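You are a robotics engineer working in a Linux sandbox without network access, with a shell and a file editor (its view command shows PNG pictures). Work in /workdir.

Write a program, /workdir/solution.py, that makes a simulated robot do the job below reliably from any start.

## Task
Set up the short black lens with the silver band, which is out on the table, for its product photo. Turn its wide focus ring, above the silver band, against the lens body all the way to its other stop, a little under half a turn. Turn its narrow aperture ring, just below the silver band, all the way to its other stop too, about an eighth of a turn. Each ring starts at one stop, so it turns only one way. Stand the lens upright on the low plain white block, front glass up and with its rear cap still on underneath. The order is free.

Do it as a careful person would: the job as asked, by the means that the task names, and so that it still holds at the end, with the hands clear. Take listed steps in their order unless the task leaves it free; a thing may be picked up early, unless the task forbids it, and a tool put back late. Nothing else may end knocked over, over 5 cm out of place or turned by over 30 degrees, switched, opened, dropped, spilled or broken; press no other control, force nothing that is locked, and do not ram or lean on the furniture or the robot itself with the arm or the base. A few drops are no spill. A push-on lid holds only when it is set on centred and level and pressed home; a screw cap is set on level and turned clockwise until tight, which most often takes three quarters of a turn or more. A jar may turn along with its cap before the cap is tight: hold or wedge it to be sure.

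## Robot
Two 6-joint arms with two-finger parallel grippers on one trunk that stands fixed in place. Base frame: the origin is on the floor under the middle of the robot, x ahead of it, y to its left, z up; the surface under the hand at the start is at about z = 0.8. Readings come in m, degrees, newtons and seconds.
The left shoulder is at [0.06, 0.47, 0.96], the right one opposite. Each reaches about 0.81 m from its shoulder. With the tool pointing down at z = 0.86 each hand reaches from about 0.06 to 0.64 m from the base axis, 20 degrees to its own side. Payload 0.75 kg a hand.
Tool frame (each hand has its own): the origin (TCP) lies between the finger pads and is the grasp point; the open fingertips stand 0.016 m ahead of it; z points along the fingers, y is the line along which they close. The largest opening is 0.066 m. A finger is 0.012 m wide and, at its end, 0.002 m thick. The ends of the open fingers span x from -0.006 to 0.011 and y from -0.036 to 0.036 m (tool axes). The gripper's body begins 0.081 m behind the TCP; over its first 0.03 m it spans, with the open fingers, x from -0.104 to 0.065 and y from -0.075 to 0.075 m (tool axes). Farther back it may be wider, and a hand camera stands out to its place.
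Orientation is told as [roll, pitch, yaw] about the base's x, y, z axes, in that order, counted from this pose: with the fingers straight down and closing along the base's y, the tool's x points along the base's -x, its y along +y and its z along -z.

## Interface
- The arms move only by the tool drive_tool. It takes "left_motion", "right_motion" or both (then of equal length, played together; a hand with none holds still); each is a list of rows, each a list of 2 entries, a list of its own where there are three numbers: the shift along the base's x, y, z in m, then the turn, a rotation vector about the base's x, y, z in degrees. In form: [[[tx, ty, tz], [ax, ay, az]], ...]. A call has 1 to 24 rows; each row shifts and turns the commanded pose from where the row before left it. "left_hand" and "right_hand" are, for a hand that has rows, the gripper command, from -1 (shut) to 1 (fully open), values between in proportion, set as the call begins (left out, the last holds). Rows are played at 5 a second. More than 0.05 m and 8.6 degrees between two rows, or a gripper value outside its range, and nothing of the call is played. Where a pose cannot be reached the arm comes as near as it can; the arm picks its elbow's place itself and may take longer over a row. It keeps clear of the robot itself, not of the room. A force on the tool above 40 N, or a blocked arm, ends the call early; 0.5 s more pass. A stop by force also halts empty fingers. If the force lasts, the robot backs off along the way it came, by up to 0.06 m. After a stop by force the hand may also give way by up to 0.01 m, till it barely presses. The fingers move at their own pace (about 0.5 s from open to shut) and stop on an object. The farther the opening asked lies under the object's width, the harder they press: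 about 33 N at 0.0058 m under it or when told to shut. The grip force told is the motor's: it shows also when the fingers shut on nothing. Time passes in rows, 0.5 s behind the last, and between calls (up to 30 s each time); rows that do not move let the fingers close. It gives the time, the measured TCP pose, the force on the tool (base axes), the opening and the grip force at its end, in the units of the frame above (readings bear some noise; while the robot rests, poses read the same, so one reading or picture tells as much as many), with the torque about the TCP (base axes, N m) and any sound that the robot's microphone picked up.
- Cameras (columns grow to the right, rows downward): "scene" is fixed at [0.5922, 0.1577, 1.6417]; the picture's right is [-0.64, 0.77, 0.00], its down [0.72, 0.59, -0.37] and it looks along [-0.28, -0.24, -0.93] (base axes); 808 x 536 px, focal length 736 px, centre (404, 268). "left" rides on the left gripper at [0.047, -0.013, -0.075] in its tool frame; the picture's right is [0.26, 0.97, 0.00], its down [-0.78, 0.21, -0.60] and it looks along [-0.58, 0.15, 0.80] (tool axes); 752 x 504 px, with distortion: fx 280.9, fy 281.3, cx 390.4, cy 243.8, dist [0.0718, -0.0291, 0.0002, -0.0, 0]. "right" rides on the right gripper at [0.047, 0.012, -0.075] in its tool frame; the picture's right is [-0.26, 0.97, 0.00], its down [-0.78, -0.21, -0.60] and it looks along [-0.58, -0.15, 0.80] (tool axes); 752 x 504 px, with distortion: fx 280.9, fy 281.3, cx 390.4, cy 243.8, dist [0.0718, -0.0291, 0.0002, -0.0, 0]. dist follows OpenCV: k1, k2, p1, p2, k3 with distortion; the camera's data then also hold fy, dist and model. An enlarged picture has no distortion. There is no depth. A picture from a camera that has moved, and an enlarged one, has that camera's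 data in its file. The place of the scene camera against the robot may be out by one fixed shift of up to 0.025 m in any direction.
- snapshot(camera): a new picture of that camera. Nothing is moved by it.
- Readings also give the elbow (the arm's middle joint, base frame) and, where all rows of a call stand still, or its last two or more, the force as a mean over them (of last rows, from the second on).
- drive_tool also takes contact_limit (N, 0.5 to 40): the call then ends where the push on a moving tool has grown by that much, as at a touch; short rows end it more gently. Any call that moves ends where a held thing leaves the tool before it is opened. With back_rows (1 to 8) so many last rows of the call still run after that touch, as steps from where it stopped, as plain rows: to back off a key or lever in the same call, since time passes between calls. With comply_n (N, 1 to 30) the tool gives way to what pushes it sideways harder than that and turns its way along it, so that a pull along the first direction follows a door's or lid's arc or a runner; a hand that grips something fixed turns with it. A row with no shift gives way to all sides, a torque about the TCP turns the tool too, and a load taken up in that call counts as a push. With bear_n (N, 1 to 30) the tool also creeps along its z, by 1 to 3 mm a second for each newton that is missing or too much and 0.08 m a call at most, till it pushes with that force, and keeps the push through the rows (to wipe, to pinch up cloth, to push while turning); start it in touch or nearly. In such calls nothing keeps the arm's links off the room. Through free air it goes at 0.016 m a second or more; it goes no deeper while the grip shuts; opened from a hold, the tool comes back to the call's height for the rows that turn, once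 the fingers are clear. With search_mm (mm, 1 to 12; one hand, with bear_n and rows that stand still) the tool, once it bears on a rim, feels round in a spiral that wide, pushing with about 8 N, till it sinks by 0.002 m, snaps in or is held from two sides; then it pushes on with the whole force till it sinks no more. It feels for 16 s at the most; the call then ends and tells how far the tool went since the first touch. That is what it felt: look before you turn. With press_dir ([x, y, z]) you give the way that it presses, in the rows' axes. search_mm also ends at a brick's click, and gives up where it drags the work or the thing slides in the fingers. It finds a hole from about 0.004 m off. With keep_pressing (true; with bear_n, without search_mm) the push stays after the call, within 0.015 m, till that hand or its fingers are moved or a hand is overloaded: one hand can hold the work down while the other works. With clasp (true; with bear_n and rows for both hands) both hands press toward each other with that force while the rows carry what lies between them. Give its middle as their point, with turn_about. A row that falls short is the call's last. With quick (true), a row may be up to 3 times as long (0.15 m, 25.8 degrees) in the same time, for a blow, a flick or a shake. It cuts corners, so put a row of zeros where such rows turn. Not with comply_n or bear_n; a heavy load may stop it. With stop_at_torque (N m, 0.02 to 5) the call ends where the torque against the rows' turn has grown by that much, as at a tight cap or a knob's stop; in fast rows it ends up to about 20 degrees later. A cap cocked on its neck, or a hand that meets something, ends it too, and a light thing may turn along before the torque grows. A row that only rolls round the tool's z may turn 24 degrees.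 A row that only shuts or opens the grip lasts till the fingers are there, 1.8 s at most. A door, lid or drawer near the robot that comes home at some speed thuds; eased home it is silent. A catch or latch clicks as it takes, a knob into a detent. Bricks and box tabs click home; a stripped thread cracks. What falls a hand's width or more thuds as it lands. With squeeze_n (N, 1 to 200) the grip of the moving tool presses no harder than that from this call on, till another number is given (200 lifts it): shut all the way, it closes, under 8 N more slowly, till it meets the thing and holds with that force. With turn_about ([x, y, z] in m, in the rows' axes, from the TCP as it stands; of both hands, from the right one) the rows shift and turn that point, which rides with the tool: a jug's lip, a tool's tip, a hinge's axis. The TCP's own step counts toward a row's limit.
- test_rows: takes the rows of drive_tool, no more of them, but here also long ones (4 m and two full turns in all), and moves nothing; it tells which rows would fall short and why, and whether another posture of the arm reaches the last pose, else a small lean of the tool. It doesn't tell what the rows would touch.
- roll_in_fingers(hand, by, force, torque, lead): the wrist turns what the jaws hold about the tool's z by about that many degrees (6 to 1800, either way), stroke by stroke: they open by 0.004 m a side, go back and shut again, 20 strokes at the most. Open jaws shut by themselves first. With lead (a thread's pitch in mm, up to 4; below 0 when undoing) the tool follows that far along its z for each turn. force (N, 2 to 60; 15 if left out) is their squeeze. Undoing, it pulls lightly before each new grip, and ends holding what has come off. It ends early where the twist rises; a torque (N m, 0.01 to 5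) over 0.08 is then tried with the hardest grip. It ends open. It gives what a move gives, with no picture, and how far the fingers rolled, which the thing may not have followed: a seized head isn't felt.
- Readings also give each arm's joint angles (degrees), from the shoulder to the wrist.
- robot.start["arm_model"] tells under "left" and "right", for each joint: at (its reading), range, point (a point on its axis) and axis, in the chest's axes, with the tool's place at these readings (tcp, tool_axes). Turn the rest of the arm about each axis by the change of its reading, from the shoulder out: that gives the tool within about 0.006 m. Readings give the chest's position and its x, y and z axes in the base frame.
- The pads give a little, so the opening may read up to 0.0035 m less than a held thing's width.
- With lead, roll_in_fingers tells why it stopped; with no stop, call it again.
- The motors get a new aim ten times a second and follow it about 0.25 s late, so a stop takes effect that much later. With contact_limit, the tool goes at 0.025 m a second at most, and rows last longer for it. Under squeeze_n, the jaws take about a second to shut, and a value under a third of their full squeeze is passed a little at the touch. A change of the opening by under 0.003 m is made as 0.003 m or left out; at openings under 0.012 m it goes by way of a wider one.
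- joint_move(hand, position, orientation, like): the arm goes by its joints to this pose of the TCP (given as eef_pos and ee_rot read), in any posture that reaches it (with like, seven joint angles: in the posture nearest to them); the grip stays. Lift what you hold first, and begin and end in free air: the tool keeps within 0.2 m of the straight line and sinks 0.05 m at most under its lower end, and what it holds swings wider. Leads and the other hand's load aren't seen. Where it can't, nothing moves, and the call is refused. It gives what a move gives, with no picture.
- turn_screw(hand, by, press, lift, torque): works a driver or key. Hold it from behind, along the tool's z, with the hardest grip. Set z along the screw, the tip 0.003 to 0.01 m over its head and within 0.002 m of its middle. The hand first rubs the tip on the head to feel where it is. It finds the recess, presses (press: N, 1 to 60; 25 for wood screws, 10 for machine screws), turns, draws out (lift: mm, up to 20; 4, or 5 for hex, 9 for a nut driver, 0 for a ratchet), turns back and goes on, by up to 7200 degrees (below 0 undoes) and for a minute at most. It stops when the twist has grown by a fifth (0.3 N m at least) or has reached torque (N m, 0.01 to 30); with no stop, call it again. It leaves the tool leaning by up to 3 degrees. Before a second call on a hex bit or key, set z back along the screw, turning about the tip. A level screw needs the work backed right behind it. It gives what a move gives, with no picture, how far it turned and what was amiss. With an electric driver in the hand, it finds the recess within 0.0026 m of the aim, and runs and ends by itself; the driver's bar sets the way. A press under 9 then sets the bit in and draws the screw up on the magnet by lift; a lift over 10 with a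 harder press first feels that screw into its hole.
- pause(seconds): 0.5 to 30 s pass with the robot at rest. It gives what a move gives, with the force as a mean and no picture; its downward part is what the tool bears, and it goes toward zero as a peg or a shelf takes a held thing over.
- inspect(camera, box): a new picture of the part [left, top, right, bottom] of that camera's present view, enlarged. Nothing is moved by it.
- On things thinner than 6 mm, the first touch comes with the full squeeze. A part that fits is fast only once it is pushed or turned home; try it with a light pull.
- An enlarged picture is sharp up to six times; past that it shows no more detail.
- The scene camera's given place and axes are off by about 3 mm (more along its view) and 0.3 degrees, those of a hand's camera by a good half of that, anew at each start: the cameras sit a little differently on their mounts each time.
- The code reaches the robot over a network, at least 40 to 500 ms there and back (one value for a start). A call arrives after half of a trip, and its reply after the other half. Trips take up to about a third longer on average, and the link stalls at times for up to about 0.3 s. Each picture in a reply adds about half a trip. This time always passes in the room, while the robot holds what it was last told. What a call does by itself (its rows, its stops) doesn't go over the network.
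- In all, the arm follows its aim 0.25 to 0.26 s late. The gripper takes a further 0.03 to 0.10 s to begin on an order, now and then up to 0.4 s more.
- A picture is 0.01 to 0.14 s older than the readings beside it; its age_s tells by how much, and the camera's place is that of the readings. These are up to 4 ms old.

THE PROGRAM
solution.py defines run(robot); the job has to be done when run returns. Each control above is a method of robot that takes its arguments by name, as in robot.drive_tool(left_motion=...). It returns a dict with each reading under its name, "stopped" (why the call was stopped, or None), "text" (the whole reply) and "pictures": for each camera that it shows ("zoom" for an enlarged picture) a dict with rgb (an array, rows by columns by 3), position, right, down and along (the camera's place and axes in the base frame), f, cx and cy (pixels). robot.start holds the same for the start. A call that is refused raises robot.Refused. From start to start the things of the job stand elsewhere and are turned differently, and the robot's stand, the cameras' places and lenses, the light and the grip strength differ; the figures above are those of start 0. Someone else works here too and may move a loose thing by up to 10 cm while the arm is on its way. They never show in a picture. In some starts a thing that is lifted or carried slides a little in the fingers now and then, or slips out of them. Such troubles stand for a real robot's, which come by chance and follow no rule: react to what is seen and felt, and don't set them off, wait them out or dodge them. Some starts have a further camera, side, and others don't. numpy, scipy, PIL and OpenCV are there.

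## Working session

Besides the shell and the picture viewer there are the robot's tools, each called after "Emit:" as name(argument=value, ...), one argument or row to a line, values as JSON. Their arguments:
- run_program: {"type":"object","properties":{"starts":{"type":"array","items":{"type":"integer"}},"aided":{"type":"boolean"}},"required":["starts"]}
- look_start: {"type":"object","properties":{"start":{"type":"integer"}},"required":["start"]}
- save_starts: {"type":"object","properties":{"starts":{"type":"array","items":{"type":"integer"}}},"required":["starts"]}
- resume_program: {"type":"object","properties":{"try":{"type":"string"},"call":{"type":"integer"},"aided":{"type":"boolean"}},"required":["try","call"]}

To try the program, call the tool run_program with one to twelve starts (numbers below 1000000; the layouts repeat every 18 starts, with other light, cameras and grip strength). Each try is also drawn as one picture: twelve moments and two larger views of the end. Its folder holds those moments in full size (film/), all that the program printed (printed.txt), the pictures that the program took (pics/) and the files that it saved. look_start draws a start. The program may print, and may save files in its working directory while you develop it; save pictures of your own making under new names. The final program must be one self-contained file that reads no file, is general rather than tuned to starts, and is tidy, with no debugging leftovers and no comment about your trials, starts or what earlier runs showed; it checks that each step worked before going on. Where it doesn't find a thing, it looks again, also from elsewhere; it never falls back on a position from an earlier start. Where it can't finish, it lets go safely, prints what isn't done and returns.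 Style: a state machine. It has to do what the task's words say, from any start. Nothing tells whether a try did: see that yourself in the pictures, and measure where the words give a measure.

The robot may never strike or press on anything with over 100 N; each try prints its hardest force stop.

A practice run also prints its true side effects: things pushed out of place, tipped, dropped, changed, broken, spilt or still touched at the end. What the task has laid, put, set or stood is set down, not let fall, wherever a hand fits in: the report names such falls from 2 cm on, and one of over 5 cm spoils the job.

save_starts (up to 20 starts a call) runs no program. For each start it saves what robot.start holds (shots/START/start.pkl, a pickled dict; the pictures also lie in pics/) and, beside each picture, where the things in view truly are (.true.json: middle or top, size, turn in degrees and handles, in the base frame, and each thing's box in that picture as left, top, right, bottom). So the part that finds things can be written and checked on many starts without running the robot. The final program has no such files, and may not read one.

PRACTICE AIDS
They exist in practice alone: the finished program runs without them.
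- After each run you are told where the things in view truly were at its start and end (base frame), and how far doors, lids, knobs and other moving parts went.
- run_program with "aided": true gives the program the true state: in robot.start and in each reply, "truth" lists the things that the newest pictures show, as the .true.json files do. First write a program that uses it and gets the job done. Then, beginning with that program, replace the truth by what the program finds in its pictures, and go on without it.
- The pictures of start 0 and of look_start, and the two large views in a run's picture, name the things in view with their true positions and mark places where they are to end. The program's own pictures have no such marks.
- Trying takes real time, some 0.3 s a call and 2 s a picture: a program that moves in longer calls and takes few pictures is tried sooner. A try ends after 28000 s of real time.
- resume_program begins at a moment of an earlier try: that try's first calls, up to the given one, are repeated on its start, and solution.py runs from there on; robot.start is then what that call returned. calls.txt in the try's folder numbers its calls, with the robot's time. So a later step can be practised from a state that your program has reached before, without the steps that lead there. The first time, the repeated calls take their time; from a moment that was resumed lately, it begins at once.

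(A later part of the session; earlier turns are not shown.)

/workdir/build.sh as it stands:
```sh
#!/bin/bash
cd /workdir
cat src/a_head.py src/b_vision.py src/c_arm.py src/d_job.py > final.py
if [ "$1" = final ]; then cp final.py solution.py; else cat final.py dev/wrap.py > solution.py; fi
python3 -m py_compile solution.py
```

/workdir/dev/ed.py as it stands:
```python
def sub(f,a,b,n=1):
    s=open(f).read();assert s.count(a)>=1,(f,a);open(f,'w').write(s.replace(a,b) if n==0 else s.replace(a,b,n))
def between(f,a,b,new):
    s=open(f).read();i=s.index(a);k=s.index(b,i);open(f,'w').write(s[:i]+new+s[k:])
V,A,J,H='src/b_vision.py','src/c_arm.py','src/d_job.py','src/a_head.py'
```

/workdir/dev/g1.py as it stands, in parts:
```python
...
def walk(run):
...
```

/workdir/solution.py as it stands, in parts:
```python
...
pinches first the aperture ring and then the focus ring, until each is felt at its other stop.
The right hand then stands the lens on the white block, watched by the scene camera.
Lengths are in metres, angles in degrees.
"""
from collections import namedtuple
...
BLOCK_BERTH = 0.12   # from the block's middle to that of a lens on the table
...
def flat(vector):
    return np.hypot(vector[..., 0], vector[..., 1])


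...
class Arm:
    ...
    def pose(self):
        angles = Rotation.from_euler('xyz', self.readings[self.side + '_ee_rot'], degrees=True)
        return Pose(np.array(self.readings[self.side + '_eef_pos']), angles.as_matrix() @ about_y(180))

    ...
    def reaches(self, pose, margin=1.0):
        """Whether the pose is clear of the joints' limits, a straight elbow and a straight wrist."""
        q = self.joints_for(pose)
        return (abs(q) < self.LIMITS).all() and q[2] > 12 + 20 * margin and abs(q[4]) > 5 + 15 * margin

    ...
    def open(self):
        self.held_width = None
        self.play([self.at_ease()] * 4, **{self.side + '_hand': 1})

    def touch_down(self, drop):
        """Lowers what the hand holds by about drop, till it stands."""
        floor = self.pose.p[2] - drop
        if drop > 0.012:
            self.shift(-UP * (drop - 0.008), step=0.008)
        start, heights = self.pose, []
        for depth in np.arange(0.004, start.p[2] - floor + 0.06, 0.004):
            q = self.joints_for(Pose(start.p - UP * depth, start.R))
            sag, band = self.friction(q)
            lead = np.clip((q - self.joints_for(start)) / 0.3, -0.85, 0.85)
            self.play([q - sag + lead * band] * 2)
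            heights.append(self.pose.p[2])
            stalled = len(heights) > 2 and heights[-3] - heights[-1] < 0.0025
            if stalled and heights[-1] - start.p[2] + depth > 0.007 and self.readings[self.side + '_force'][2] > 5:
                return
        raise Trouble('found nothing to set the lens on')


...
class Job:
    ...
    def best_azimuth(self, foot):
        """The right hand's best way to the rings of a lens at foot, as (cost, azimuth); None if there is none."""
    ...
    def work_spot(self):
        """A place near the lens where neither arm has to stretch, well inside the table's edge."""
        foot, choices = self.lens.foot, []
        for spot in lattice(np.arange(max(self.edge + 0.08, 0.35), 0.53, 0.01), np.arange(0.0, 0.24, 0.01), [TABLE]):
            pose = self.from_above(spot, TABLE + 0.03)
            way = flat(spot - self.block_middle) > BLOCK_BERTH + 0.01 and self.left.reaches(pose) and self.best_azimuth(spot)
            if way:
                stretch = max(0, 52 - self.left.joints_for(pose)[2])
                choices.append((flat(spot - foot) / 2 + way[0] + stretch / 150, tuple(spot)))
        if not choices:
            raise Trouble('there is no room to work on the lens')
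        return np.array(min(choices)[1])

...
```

```bash
cd /workdir; ls runs/020_start9 | grep -v '^v[0-9]' ; cat runs/020_start9/printed.txt; grep -l 'left the tool' runs/01[456]_*/trace.txt | while read f; do echo $f; grep -B3 'left the tool' $f | cut -c1-170 | grep -v move; done 2>/dev/null | head -90
```

```text
calls.txt
film
film.png
fits.pkl
log.pkl
pics
printed.txt
solution.py
trace.txt
mode blind
carry: stopped in row 4 (right hand): the force on the tool passed its limit at 40 N (the readings are from after the stop); the commanded pose is now the measured one
letting go: found nothing to set the lens on
carry: the lens has left the right hand
Done.
runs/014_start0/trace.txt
 track_lens v6 foot[491.   90.1 812.5] tilt[-0.8  0.1] share 0.87  cap[0.49, 0.09, 0.817] y-90.0 t0 foc -0.0 ap -0.0
BRING left 0.013 [0.42, 0.1, 0.8] -3.306
  #14 34s drive l n21 p[452.8  93.  915.5] F[-1.3  0.6 -0.9] Tz 0.00 0.03 w 0.0 66.0 q[44.  26.7 82.9 -0.6 48.8 -0.2]  stopped in row 8 (left hand): the held thing left t
runs/014_start7/trace.txt
 track_lens v7 foot[541.1  37.8 813.9] tilt[-1.5  1.5] share 0.87  cap[0.54, 0.041, 0.815] y-90.0 t0 foc -0.0 ap -0.0
BRING left 0.013 [0.44, 0.11, 0.8] -27.516
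  #16 32s drive l n15 p[496.3  73.6 916.8] F[-2.3  2.4  0.2] Tz 0.01 0.01 w 0.0 66.0 q[ 39.1  27.1  90.1  25.2  22.6 -33.4]  stopped in row 10 (left hand): the held thing
runs/015_start12/trace.txt
 track_lens v7 foot[441.2  90.5 814.3] tilt[ 0.4 -0.4] share 0.88  cap[0.442, 0.089, 0.818] y-90.0 t0 foc 0.0 ap 0.0
BRING left 0.013 [0.42, 0.1, 0.8] 0.0
  #16 34s drive l n14 p[420.2  99.7 916.6] F[ 4.7 -6.8  2.7] Tz 0.00 -0.05 w 0.0 66.1 q[ 45.9  34.9  65.7  -0.2  79.  106. ]  stopped in row 9 (left hand): the held thing
--
 track_lens v46 foot[450.5  60.9 808.6] tilt[ 1.7 -0.4] share 0.55  cap[0.442, 0.071, 0.816] y142.0 t1 foc 150.0 ap 45.0
BRING right 0.013
  #204 358s drive r n14 p[445.5  54.5 942.1] F[-2.  -0.3 -0.1] Tz 0.03 -0.25 w 66.1 0.0 q[ 58.9  34.3  88.4  58.  -20.3 -49.2]  stopped in row 6 (right hand): the held th
runs/015_start13/trace.txt
 track_lens v7 foot[490.8  82.5 819.4] tilt[-0.8  3.1] share 0.89  cap[0.491, 0.091, 0.821] y-90.0 t0 foc 0.0 ap 0.0
BRING left 0.013 [0.42, 0.1, 0.8] -4.285
  #18 39s drive l n21 p[445.5  96.9 916.4] F[-0.2  0.3  2. ] Tz -0.02 0.09 w 0.0 66.0 q[43.3 24.3 87.1  2.8 45.2 -2.3]  stopped in row 9 (left hand): the held thing left 
--
 track_lens v15 foot[464.2  90.7 815.7] tilt[-1.3  1.9] share 0.87  cap[0.464, 0.098, 0.806] y-91.0 t0 foc 0.0 ap 0.0
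BRING left 0.013 [0.42, 0.1, 0.8] 0.0
  #40 83s drive l n18 p[429.9 101.1 912. ] F[-3.9  4.  -1.9] Tz 0.02 0.06 w 0.0 66.0 q[ 45.   34.7  67.   -0.1  75.7 105.2]  stopped in row 8 (left hand): the held thing 
runs/015_start16/trace.txt
 search_block v8 top[ 491.5 -155.5  840. ] yaw 66 share 0.94 [0.502, -0.152, 0.82]
TRANSFER left [0.41, 0.09, 0.8] 0.8 -1.542
BRING left 0.013
  #17 34s drive l n10 p[494.1  49.  917.4] F[-2.3  2.9 -1.3] Tz -0.01 -0.03 w 0.0 66.1 q[42.6 33.9 72.9  6.5 43.1 -5.9]  stopped in row 5 (left hand): the held thing left
runs/015_start9/trace.txt
 search_block v6 top[501.2 -44.7 840. ] yaw 78 share 0.51 [0.512, -0.049, 0.82]
TRANSFER left [0.42, 0.1, 0.8] 0.8
BRING left 0.013
  #14 29s drive l n10 p[488.2  89.1 914.3] F[-1.5  0.5 -0.2] Tz 0.03 -0.02 w 0.0 65.9 q[ 41.3  51.9  35.1   1.   92.7 101. ]  stopped in row 6 (left hand): the held thing
runs/016_start12/trace.txt
 track_lens v37 foot[432.6  83.7 808.5] tilt[1.1 0.6] share 0.50  cap[0.423, 0.094, 0.816] y143.0 t1 foc 150.0 ap 45.0
BRING right 0.013 [0.446, 0.056, 0.807] -2.374
  #182 316s drive r n11 p[443.9  53.5 911.8] F[ 1.1  4.4 -0.1] Tz 0.00 -0.25 w 66.1 0.0 q[ 59.1  37.5  89.8  48.  -23.9 -38.5]  stopped in row 5 (right hand): the held th
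runs/016_start24/trace.txt
 track_lens v39 foot[462.6  38.7 851.1] tilt[-0.4  3.7] share 0.49  cap[0.46, 0.037, 0.858] y145.0 t1 foc 150.0 ap 45.0
BRING right 0.013 [0.519, -0.07, 0.84] -9.821
  #179 314s drive r n19 p[497.6 -41.2 950.1] F[ 0.5  0.1 -1.4] Tz 0.01 0.00 w 66.0 0.0 q[ 51.3  28.1  98.   58.7 -25.5 -51.5]  stopped in row 9 (right hand): the held thi
runs/016_start25/trace.txt
 track_lens v7 foot[540.1  37.4 817.5] tilt[-1.5  1.4] share 0.84  cap[0.54, 0.041, 0.817] y-90.0 t0 foc 0.0 ap 0.0
BRING left 0.013 [0.43, 0.11, 0.8] -27.835
  #18 44s drive l n15 p[486.7  77.8 921.5] F[-0.8  2.  -0.6] Tz 0.03 0.05 w 0.0 65.9 q[ 39.1  25.1  92.6  27.4  22.7 -37.5]  stopped in row 11 (left hand): the held thing
--
  #99 213s drive r n12 p[383.9  69.  858.7] F[-2.8 -3.2 -2.8] Tz 0.00 -0.16 w 59.4 65.9 q[ 63.5  41.6  96.6  27.6 -32.4 -22.6]     cap[0.434, 0.108, 0.837] y-166.0 t1 foc
PINCH
  #100 217s drive l n19 p[433.8 105.3 929.8] F[ 4.9 -4.9  2.5] Tz 0.03 -0.04 w 0.0 65.9 q[ 44.2  34.7  63.7   0.4  79.9 126.9]  stopped in row 13 (left hand): the held th
runs/016_start28/trace.txt
 track_lens v10 foot[435.3 137.9 817.3] tilt[3.1 2.5] share 0.89  cap[0.442, 0.139, 0.82] y-90.0 t0 foc 0.0 ap 0.0
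BRING left 0.013 [0.38, 0.11, 0.8] 0.0
  #25 46s drive l n14 p[386.8 114.6 912.5] F[ 1.5 -0.7  0.1] Tz -0.03 -0.08 w 0.0 65.9 q[ 45.9  28.2  78.1   3.9  73.6 104.7]  stopped in row 9 (left hand): the held thin
--
 track_lens v45 foot[418.7  98.  815.2] tilt[ 2.1 -0.2] share 0.49  cap[0.413, 0.107, 0.82] y139.0 t1 foc 150.0 ap 45.0
BRING right 0.013
  #193 305s drive r n13 p[414.   91.7 953.1] F[-1.1 -2.5  0.6] Tz 0.01 -0.09 w 65.9 0.0 q[ 63.6  35.7  83.1  72.1 -20.6 -61.7]  stopped in row 6 (right hand): the held th
runs/016_start9/trace.txt
 track_lens v7 foot[487.4  87.3 814.6] tilt[1.3 2.7] share 0.88  cap[0.49, 0.089, 0.817] y-90.0 t0 foc 0.0 ap 0.0
BRING left 0.013 [0.42, 0.1, 0.8] -3.849
  #15 32s drive l n20 p[430.7 100.6 916.3] F[ 1.1 -1.9  1.2] Tz -0.02 -0.01 w 0.0 65.9 q[43.6 22.6 89.4  4.8 45.9 -4. ]  stopped in row 11 (left hand): the held thing lef
```

```bash
cd /workdir; cp -r src src_v4; python3 - <<'P'
exec(open('dev/ed.py').read())
sub(A,'''        floor = self.pose.p[2] - drop
        if drop > 0.012:''','''        if drop > 0.012:''')
sub(A,"for depth in np.arange(0.004, start.p[2] - floor + 0.06, 0.004):","for depth in np.arange(0.004, 0.1, 0.004):")
sub(H,'''The right hand then stands the lens on the white block, watched by the scene camera.
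Lengths''','''The right hand then stands the lens on the white block, watched by the scene camera.
After any mishap the hands let go, the table is surveyed anew, and a fallen lens is stood up again.
Lengths''')
sub(J,'''            way = flat(spot - self.block_middle) > BLOCK_BERTH + 0.01 and self.left.reaches(pose) and self.best_azimuth(spot)
''','''            free = flat(spot - self.block_middle) > BLOCK_BERTH + 0.01
            way = free and self.left.reaches(pose) and self.best_azimuth(spot)
''')
P
./build.sh final; awk 'length>120{print FILENAME": "FNR": "length}' solution.py; python3 -m pyflakes solution.py 2>&1 | head; python3 - <<'P'
import ast,re,collections
s=open('/workdir/solution.py').read()
t=ast.parse(s)
names=set()
for n in ast.walk(t):
    if isinstance(n,(ast.FunctionDef,ast.ClassDef)): names.add(n.name)
    if isinstance(n,ast.Name) and isinstance(n.ctx,ast.Store): names.add(n.id)
    if isinstance(n,ast.Attribute) and isinstance(n.ctx,ast.Store): names.add(n.attr)
    if isinstance(n,ast.arg): names.add(n.arg)
for n in sorted(names):
    if len(re.findall(r'\b'+n+r'\b',s))<2: print('single use',n)
P
wc -l solution.py
```

```text
python3.13: No module named pyflakes
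1150 solution.py
```

Emit:
run_program(
  starts=[100,101,102,103,104,105,106,107,108,109,110,111],
)

```text
start 100: the program ran to its end; ended at 256 s after 170 calls; force stops 0; side effects: none; picture: runs/021_start100/film.png
truly, at the start (base frame, m): focus ring middle [0.44, 0.14, 0.857], turned to 0.0 degrees (shut 0.0, open 150.0); fixed telephoto aperture ring middle [0.44, 0.14, 0.818], turned to 0.0 degrees (shut 0.0, open 45.0); rear lens cap middle [0.44, 0.14, 0.806], turned -90.0 degrees; low display block middle [0.471, 0.009, 0.82], turned -137.0 degrees; fixed telephoto lens middle [0.44, 0.14, 0.848], turned -90.0 degrees; zip pull middle [0.612, 0.37, 0.86], turned -169.0 degrees
truly, at the end (base frame, m): focus ring middle [0.474, 0.011, 0.897], turned to 150.0 degrees (shut 0.0, open 150.0); fixed telephoto aperture ring middle [0.474, 0.011, 0.858], turned to 45.0 degrees (shut 0.0, open 45.0); low display block middle [0.471, 0.009, 0.82], turned -137.0 degrees; fixed telephoto lens middle [0.474, 0.011, 0.888], turned 136.0 degrees; fifty-five millimetre lens cap middle [0.6, -0.37, 0.802], turned -90.0 degrees; zip pull middle [0.612, 0.37, 0.86], turned -169.0 degrees; memory card middle [0.736, -0.223, 0.801], turned -100.0 degrees
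truly, parts that move: focus ring turns from 0 (shut) to 150 (open) degrees: 0 at the start, 0 to 150 on the way, 150 at the end; fixed telephoto aperture ring turns from 0 (shut) to 45 (open) degrees: 0 at the start, 0 to 45 on the way, 45 at the end
Done.

start 101: the program ran to its end; ended at 336 s after 187 calls; force stops 0; side effects: none; picture: runs/021_start101/film.png
truly, at the start (base frame, m): focus ring middle [0.49, 0.09, 0.857], turned to 0.0 degrees (shut 0.0, open 150.0); fixed telephoto aperture ring middle [0.49, 0.09, 0.818], turned to 0.0 degrees (shut 0.0, open 45.0); rear lens cap middle [0.49, 0.09, 0.806], turned -90.0 degrees; low display block middle [0.532, -0.063, 0.82], turned 38.0 degrees; fixed telephoto lens middle [0.49, 0.09, 0.848], turned -90.0 degrees
truly, at the end (base frame, m): focus ring middle [0.534, -0.067, 0.897], turned to 150.0 degrees (shut 0.0, open 150.0); fixed telephoto aperture ring middle [0.534, -0.067, 0.858], turned to 45.0 degrees (shut 0.0, open 45.0); low display block middle [0.532, -0.063, 0.82], turned 38.0 degrees; fixed telephoto lens middle [0.534, -0.067, 0.888], turned 125.0 degrees; fifty-five millimetre lens cap middle [0.65, -0.42, 0.802], turned -90.0 degrees; zip pull middle [0.662, 0.32, 0.86], turned -169.0 degrees
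truly, parts that move: focus ring turns from 0 (shut) to 150 (open) degrees: 0 at the start, 0 to 150 on the way, 150 at the end; fixed telephoto aperture ring turns from 0 (shut) to 45 (open) degrees: 0 at the start, 0 to 45 on the way, 45 at the end; card door turns from 0 (shut) to 120 (open) degrees: -0 at the start, -0 to -0 on the way, -0 at the end
Done.

start 102: the program ran to its end; ended at 366 s after 186 calls; force stops 0; side effects: none; picture: runs/021_start102/film.png
truly, at the start (base frame, m): focus ring middle [0.44, 0.09, 0.857], turned to 0.0 degrees (shut 0.0, open 150.0); fixed telephoto aperture ring middle [0.44, 0.09, 0.818], turned to 0.0 degrees (shut 0.0, open 45.0); rear lens cap middle [0.44, 0.09, 0.806], turned -90.0 degrees; low display block middle [0.485, -0.04, 0.82], turned 57.0 degrees; fixed telephoto lens middle [0.44, 0.09, 0.848], turned -90.0 degrees; zip pull middle [0.612, 0.32, 0.86], turned -169.0 degrees; zip pull middle [0.741, 0.294, 1.031], turned -84.0 degrees; zip pull middle [0.69, 0.26, 0.849], turned -91.0 degrees; card door middle [0.644, 0.497, 0.936], turned to -0.0 degrees (shut 0.0, open 120.0)
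truly, at the end (base frame, m): focus ring middle [0.484, -0.03, 0.897], turned to 150.0 degrees (shut 0.0, open 150.0); fixed telephoto aperture ring middle [0.484, -0.03, 0.858], turned to 45.0 degrees (shut 0.0, open 45.0); rear lens cap middle [0.484, -0.03, 0.846], turned 131.0 degrees; low display block middle [0.485, -0.04, 0.82], turned 57.0 degrees; fixed telephoto lens middle [0.484, -0.03, 0.888], turned 131.0 degrees; zip pull middle [0.612, 0.32, 0.86], turned -169.0 degrees; fifty-five millimetre lens cap middle [0.6, -0.42, 0.802], turned -90.0 degrees
truly, parts that move: focus ring turns from 0 (shut) to 150 (open) degrees: 0 at the start, 0 to 150 on the way, 150 at the end; fixed telephoto aperture ring turns from 0 (shut) to 45 (open) degrees: 0 at the start, 0 to 45 on the way, 45 at the end; card door turns from 0 (shut) to 120 (open) degrees: -0 at the start, -0 to -0 on the way, -0 at the end
carry: the lens has left the right hand
Done.

start 103: the program ran to its end; ended at 339 s after 209 calls; force stops 0; side effects: none; picture: runs/021_start103/film.png
truly, at the start (base frame, m): focus ring middle [0.49, 0.09, 0.857], turned to 0.0 degrees (shut 0.0, open 150.0); fixed telephoto aperture ring middle [0.49, 0.09, 0.818], turned to 0.0 degrees (shut 0.0, open 45.0); rear lens cap middle [0.49, 0.09, 0.806], turned -90.0 degrees; low display block middle [0.531, -0.114, 0.82], turned 118.0 degrees; fixed telephoto lens middle [0.49, 0.09, 0.848], turned -90.0 degrees
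truly, at the end (base frame, m): focus ring middle [0.532, -0.12, 0.897], turned to 150.0 degrees (shut 0.0, open 150.0); fixed telephoto aperture ring middle [0.532, -0.12, 0.858], turned to 45.0 degrees (shut 0.0, open 45.0); rear lens cap middle [0.532, -0.12, 0.846], turned 129.0 degrees; low display block middle [0.531, -0.114, 0.82], turned 118.0 degrees; fixed telephoto lens middle [0.532, -0.12, 0.888], turned 129.0 degrees; fifty-five millimetre lens cap middle [0.65, -0.42, 0.802], turned -90.0 degrees; zip pull middle [0.662, 0.32, 0.86], turned -169.0 degrees
truly, parts that move: focus ring turns from 0 (shut) to 150 (open) degrees: 0 at the start, 0 to 150 on the way, 150 at the end; fixed telephoto aperture ring turns from 0 (shut) to 45 (open) degrees: 0 at the start, 0 to 45 on the way, 45 at the end
Done.

start 104: the program ran to its end; ended at 294 s after 188 calls; force stops 0; side effects: none; picture: runs/021_start104/film.png
truly, at the start (base frame, m): focus ring middle [0.54, 0.04, 0.857], turned to 0.0 degrees (shut 0.0, open 150.0); fixed telephoto aperture ring middle [0.54, 0.04, 0.818], turned to 0.0 degrees (shut 0.0, open 45.0); rear lens cap middle [0.54, 0.04, 0.806], turned -90.0 degrees; low display block middle [0.57, -0.1, 0.82], turned -82.0 degrees; fixed telephoto lens middle [0.54, 0.04, 0.848], turned -90.0 degrees
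truly, at the end (base frame, m): focus ring middle [0.571, -0.106, 0.897], turned to 150.0 degrees (shut 0.0, open 150.0); fixed telephoto aperture ring middle [0.571, -0.106, 0.858], turned to 45.0 degrees (shut 0.0, open 45.0); rear lens cap middle [0.571, -0.106, 0.846], turned 95.0 degrees; low display block middle [0.57, -0.1, 0.82], turned -82.0 degrees; fixed telephoto lens middle [0.571, -0.106, 0.888], turned 95.0 degrees
truly, parts that move: focus ring turns from 0 (shut) to 150 (open) degrees: 0 at the start, 0 to 150 on the way, 150 at the end; fixed telephoto aperture ring turns from 0 (shut) to 45 (open) degrees: 0 at the start, 0 to 45 on the way, 45 at the end
Done.

start 105: the program ran to its end; ended at 314 s after 199 calls; force stops 0; side effects: none; picture: runs/021_start105/film.png
truly, at the start (base frame, m): focus ring middle [0.49, 0.09, 0.857], turned to 0.0 degrees (shut 0.0, open 150.0); fixed telephoto aperture ring middle [0.49, 0.09, 0.818], turned to 0.0 degrees (shut 0.0, open 45.0); rear lens cap middle [0.49, 0.09, 0.806], turned -90.0 degrees; low display block middle [0.5, -0.087, 0.82], turned -73.0 degrees; fixed telephoto lens middle [0.49, 0.09, 0.848], turned -90.0 degrees; zip pull middle [0.662, 0.32, 0.86], turned -169.0 degrees
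truly, at the end (base frame, m): focus ring middle [0.501, -0.087, 0.897], turned to 150.0 degrees (shut 0.0, open 150.0); fixed telephoto aperture ring middle [0.501, -0.087, 0.858], turned to 45.0 degrees (shut 0.0, open 45.0); low display block middle [0.5, -0.087, 0.82], turned -73.0 degrees; fixed telephoto lens middle [0.501, -0.087, 0.888], turned 129.0 degrees; fifty-five millimetre lens cap middle [0.65, -0.42, 0.802], turned -90.0 degrees; zip pull middle [0.662, 0.32, 0.86], turned -169.0 degrees
truly, parts that move: focus ring turns from 0 (shut) to 150 (open) degrees: 0 at the start, 0 to 150 on the way, 150 at the end; fixed telephoto aperture ring turns from 0 (shut) to 45 (open) degrees: 0 at the start, 0 to 45 on the way, 45 at the end; card door turns from 0 (shut) to 120 (open) degrees: -0 at the start, -0 to -0 on the way, -0 at the end
Done.

start 106: the program ran to its end; ended at 341 s after 190 calls; force stops 0; side effects: none; picture: runs/021_start106/film.png
truly, at the start (base frame, m): focus ring middle [0.49, 0.04, 0.857], turned to 0.0 degrees (shut 0.0, open 150.0); fixed telephoto aperture ring middle [0.49, 0.04, 0.818], turned to 0.0 degrees (shut 0.0, open 45.0); rear lens cap middle [0.49, 0.04, 0.806], turned -90.0 degrees; low display block middle [0.502, -0.152, 0.82], turned 65.0 degrees; fixed telephoto lens middle [0.49, 0.04, 0.848], turned -90.0 degrees
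truly, at the end (base frame, m): focus ring middle [0.507, -0.152, 0.897], turned to 150.0 degrees (shut 0.0, open 150.0); fixed telephoto aperture ring middle [0.507, -0.152, 0.858], turned to 45.0 degrees (shut 0.0, open 45.0); low display block middle [0.502, -0.152, 0.82], turned 65.0 degrees; fixed telephoto lens middle [0.507, -0.152, 0.888], turned 120.0 degrees; zip pull middle [0.662, 0.27, 0.86], turned -169.0 degrees
truly, parts that move: focus ring turns from 0 (shut) to 150 (open) degrees: 0 at the start, 0 to 150 on the way, 150 at the end; fixed telephoto aperture ring turns from 0 (shut) to 45 (open) degrees: 0 at the start, 0 to 45 on the way, 45 at the end; card door turns from 0 (shut) to 120 (open) degrees: -0 at the start, -0 to -0 on the way, -0 at the end
Done.

start 107: the program ran to its end; ended at 461 s after 226 calls; force stops 0; side effects: none; picture: runs/021_start107/film.png
truly, at the start (base frame, m): focus ring middle [0.54, 0.04, 0.857], turned to 0.0 degrees (shut 0.0, open 150.0); fixed telephoto aperture ring middle [0.54, 0.04, 0.818], turned to 0.0 degrees (shut 0.0, open 45.0); rear lens cap middle [0.54, 0.04, 0.806], turned -90.0 degrees; low display block middle [0.584, -0.098, 0.82], turned -126.0 degrees; fixed telephoto lens middle [0.54, 0.04, 0.848], turned -90.0 degrees
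truly, at the end (base frame, m): focus ring middle [0.588, -0.102, 0.897], turned to 150.0 degrees (shut 0.0, open 150.0); fixed telephoto aperture ring middle [0.588, -0.102, 0.858], turned to 45.0 degrees (shut 0.0, open 45.0); rear lens cap middle [0.588, -0.102, 0.846], turned 100.0 degrees; low display block middle [0.584, -0.098, 0.82], turned -125.0 degrees; fixed telephoto lens middle [0.588, -0.102, 0.888], turned 100.0 degrees
truly, parts that move: focus ring turns from 0 (shut) to 150 (open) degrees: 0 at the start, 0 to 150 on the way, 150 at the end; fixed telephoto aperture ring turns from 0 (shut) to 45 (open) degrees: 0 at the start, 0 to 45 on the way, 45 at the end
Done.

start 108: the program ran to its end; ended at 284 s after 188 calls; force stops 0; side effects: none; picture: runs/021_start108/film.png
truly, at the start (base frame, m): focus ring middle [0.49, 0.09, 0.857], turned to 0.0 degrees (shut 0.0, open 150.0); fixed telephoto aperture ring middle [0.49, 0.09, 0.818], turned to 0.0 degrees (shut 0.0, open 45.0); rear lens cap middle [0.49, 0.09, 0.806], turned -90.0 degrees; low display block middle [0.509, -0.076, 0.82], turned -120.0 degrees; fixed telephoto lens middle [0.49, 0.09, 0.848], turned -90.0 degrees; zip pull middle [0.662, 0.32, 0.86], turned -169.0 degrees
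truly, at the end (base frame, m): focus ring middle [0.51, -0.076, 0.897], turned to 149.9 degrees (shut 0.0, open 150.0); fixed telephoto aperture ring middle [0.51, -0.076, 0.858], turned to 45.0 degrees (shut 0.0, open 45.0); rear lens cap middle [0.51, -0.076, 0.846], turned 125.0 degrees; low display block middle [0.509, -0.076, 0.82], turned -120.0 degrees; fixed telephoto lens middle [0.51, -0.076, 0.888], turned 125.0 degrees; fifty-five millimetre lens cap middle [0.65, -0.42, 0.802], turned -90.0 degrees; zip pull middle [0.662, 0.32, 0.86], turned -169.0 degrees
truly, parts that move: focus ring turns from 0 (shut) to 150 (open) degrees: 0 at the start, 0 to 150 on the way, 149.9 at the end; fixed telephoto aperture ring turns from 0 (shut) to 45 (open) degrees: 0 at the start, 0 to 45 on the way, 45 at the end; card door turns from 0 (shut) to 120 (open) degrees: -0 at the start, -0 to -0 on the way, -0 at the end
Done.

start 109: the program ran to its end; ended at 346 s after 194 calls; force stops 0; side effects: none; picture: runs/021_start109/film.png
truly, at the start (base frame, m): focus ring middle [0.49, 0.04, 0.857], turned to 0.0 degrees (shut 0.0, open 150.0); fixed telephoto aperture ring middle [0.49, 0.04, 0.818], turned to 0.0 degrees (shut 0.0, open 45.0); rear lens cap middle [0.49, 0.04, 0.806], turned -90.0 degrees; low display block middle [0.539, -0.118, 0.82], turned 30.0 degrees; fixed telephoto lens middle [0.49, 0.04, 0.848], turned -90.0 degrees
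truly, at the end (base frame, m): focus ring middle [0.537, -0.12, 0.897], turned to 150.0 degrees (shut 0.0, open 150.0); fixed telephoto aperture ring middle [0.537, -0.12, 0.858], turned to 45.0 degrees (shut 0.0, open 45.0); rear lens cap middle [0.537, -0.12, 0.846], turned 135.0 degrees; low display block middle [0.539, -0.118, 0.82], turned 30.0 degrees; fixed telephoto lens middle [0.537, -0.12, 0.888], turned 135.0 degrees; fifty-five millimetre lens cap middle [0.65, -0.47, 0.802], turned -90.0 degrees; zip pull middle [0.662, 0.27, 0.86], turned -169.0 degrees
truly, parts that move: focus ring turns from 0 (shut) to 150 (open) degrees: 0 at the start, 0 to 150 on the way, 150 at the end; fixed telephoto aperture ring turns from 0 (shut) to 45 (open) degrees: 0 at the start, 0 to 45 on the way, 45 at the end
Done.

start 110: the program ran to its end; ended at 329 s after 202 calls; force stops 0; side effects: none; picture: runs/021_start110/film.png
truly, at the start (base frame, m): focus ring middle [0.44, 0.09, 0.857], turned to 0.0 degrees (shut 0.0, open 150.0); fixed telephoto aperture ring middle [0.44, 0.09, 0.818], turned to 0.0 degrees (shut 0.0, open 45.0); rear lens cap middle [0.44, 0.09, 0.806], turned -90.0 degrees; low display block middle [0.452, -0.107, 0.82], turned 59.0 degrees; fixed telephoto lens middle [0.44, 0.09, 0.848], turned -90.0 degrees
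truly, at the end (base frame, m): focus ring middle [0.454, -0.105, 0.897], turned to 150.0 degrees (shut 0.0, open 150.0); fixed telephoto aperture ring middle [0.454, -0.105, 0.858], turned to 45.0 degrees (shut 0.0, open 45.0); low display block middle [0.452, -0.107, 0.82], turned 59.0 degrees; fixed telephoto lens middle [0.454, -0.105, 0.888], turned 139.0 degrees; fifty-five millimetre lens cap middle [0.6, -0.42, 0.802], turned -90.0 degrees; memory card middle [0.736, -0.273, 0.801], turned -100.0 degrees
truly, parts that move: focus ring turns from 0 (shut) to 150 (open) degrees: 0 at the start, 0 to 150 on the way, 150 at the end; fixed telephoto aperture ring turns from 0 (shut) to 45 (open) degrees: 0 at the start, 0 to 45 on the way, 45 at the end
Done.

start 111: the program ran to its end; ended at 350 s after 192 calls; force stops 0; side effects: none; picture: runs/021_start111/film.png
truly, at the start (base frame, m): focus ring middle [0.44, 0.09, 0.857], turned to 0.0 degrees (shut 0.0, open 150.0); fixed telephoto aperture ring middle [0.44, 0.09, 0.818], turned to 0.0 degrees (shut 0.0, open 45.0); rear lens cap middle [0.44, 0.09, 0.806], turned -90.0 degrees; low display block middle [0.47, -0.073, 0.82], turned -96.0 degrees; fixed telephoto lens middle [0.44, 0.09, 0.848], turned -90.0 degrees; long zoom lens middle [0.683, 0.617, 0.888], turned -84.0 degrees; zip pull middle [0.75, 0.708, 1.034], turned 81.0 degrees
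truly, at the end (base frame, m): focus ring middle [0.47, -0.07, 0.897], turned to 150.0 degrees (shut 0.0, open 150.0); fixed telephoto aperture ring middle [0.47, -0.07, 0.858], turned to 45.0 degrees (shut 0.0, open 45.0); rear lens cap middle [0.47, -0.07, 0.846], turned 134.0 degrees; low display block middle [0.47, -0.073, 0.82], turned -96.0 degrees; fixed telephoto lens middle [0.47, -0.07, 0.888], turned 134.0 degrees; fifty-five millimetre lens cap middle [0.6, -0.42, 0.802], turned -90.0 degrees; zip pull middle [0.612, 0.32, 0.86], turned -169.0 degrees; memory card middle [0.736, -0.273, 0.801], turned -100.0 degrees; camera battery middle [0.756, -0.176, 0.806], turned -82.0 degrees
truly, parts that move: focus ring turns from 0 (shut) to 150 (open) degrees: 0 at the start, 0 to 150 on the way, 150 at the end; fixed telephoto aperture ring turns from 0 (shut) to 45 (open) degrees: 0 at the start, 0 to 45 on the way, 45 at the end
Done.
```

View /workdir/runs/021_start107/film.png

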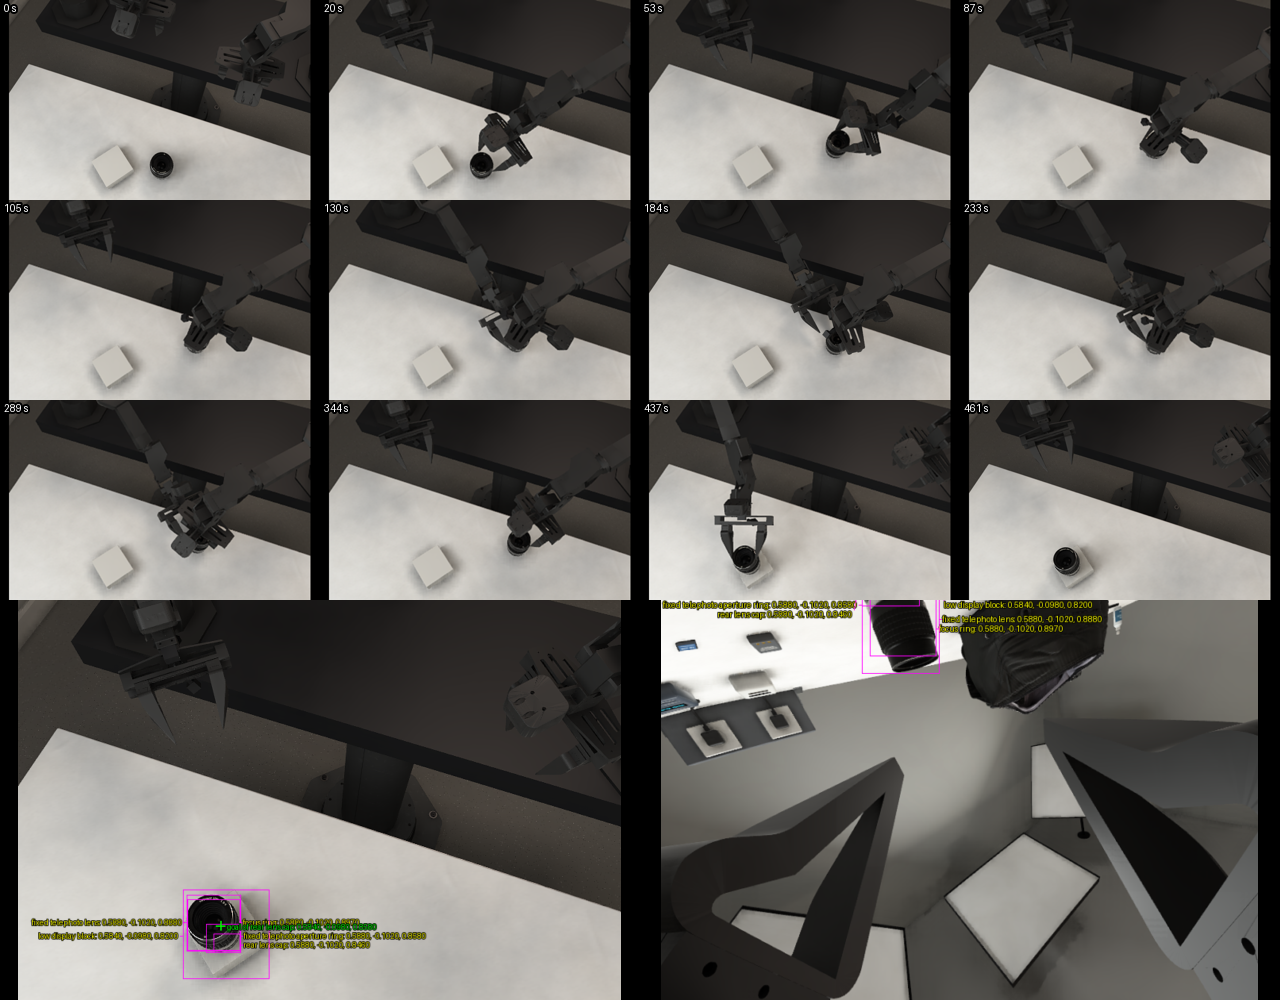

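```bash
cd /workdir; cat runs/021_start107/printed.txt; cut -c1-150 runs/021_start107/calls.txt | awk 'NR<=45 || NR>=180'
```

```text
Done.
1 3.7 s joint_move
2 5.5 s joint_move
3 6.0 s snapshot
4 11.9 s drive_tool
5 12.4 s snapshot
6 15.9 s drive_tool
7 16.4 s snapshot
8 20.4 s drive_tool
9 20.9 s snapshot
10 25.2 s drive_tool
11 25.7 s snapshot
12 28.9 s drive_tool
13 31.1 s drive_tool
14 31.6 s snapshot
15 35.7 s drive_tool
16 36.2 s snapshot
17 41.2 s drive_tool
18 45.4 s drive_tool
19 45.9 s snapshot
20 47.8 s drive_tool
21 49.2 s drive_tool
22 50.6 s drive_tool
23 52.0 s drive_tool
24 53.5 s drive_tool
25 54.9 s drive_tool
26 56.3 s drive_tool
27 58.1 s drive_tool
28 62.3 s drive_tool
29 66.6 s drive_tool
30 70.6 s drive_tool
31 71.1 s snapshot
32 74.3 s drive_tool
33 74.8 s snapshot
34 78.8 s drive_tool
35 79.3 s snapshot
36 82.5 s drive_tool
37 83.0 s snapshot
38 87.1 s drive_tool
39 87.6 s snapshot
40 90.6 s drive_tool
41 92.8 s drive_tool
42 93.3 s snapshot
43 97.9 s drive_tool
44 98.4 s snapshot
45 102.0 s drive_tool
180 361.3 s drive_tool
181 361.8 s snapshot
182 366.1 s drive_tool
183 366.6 s snapshot
184 369.8 s drive_tool
185 370.3 s snapshot
186 373.5 s drive_tool
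187 374.9 s drive_tool
188 376.3 s drive_tool
189 377.7 s drive_tool
190 379.1 s drive_tool
191 380.6 s drive_tool
192 382.4 s drive_tool
193 386.6 s drive_tool
194 388.4 s joint_move
195 388.9 s snapshot
196 394.5 s drive_tool
197 395.0 s snapshot
198 398.4 s drive_tool
199 398.9 s snapshot
200 403.4 s drive_tool
201 403.9 s snapshot
202 408.8 s drive_tool
203 409.3 s snapshot
204 412.7 s drive_tool
205 414.9 s drive_tool
206 415.4 s snapshot
207 419.4 s drive_tool
208 419.9 s snapshot
209 426.0 s drive_tool
210 426.5 s snapshot
211 431.1 s drive_tool
212 431.6 s snapshot
213 437.0 s drive_tool
214 437.5 s snapshot
215 438.7 s snapshot
216 441.2 s drive_tool
217 442.6 s drive_tool
218 444.0 s drive_tool
219 445.4 s drive_tool
220 446.8 s drive_tool
221 448.2 s drive_tool
222 450.0 s drive_tool
223 454.2 s drive_tool
224 457.6 s drive_tool
225 460.1 s joint_move
226 460.6 s snapshot
```

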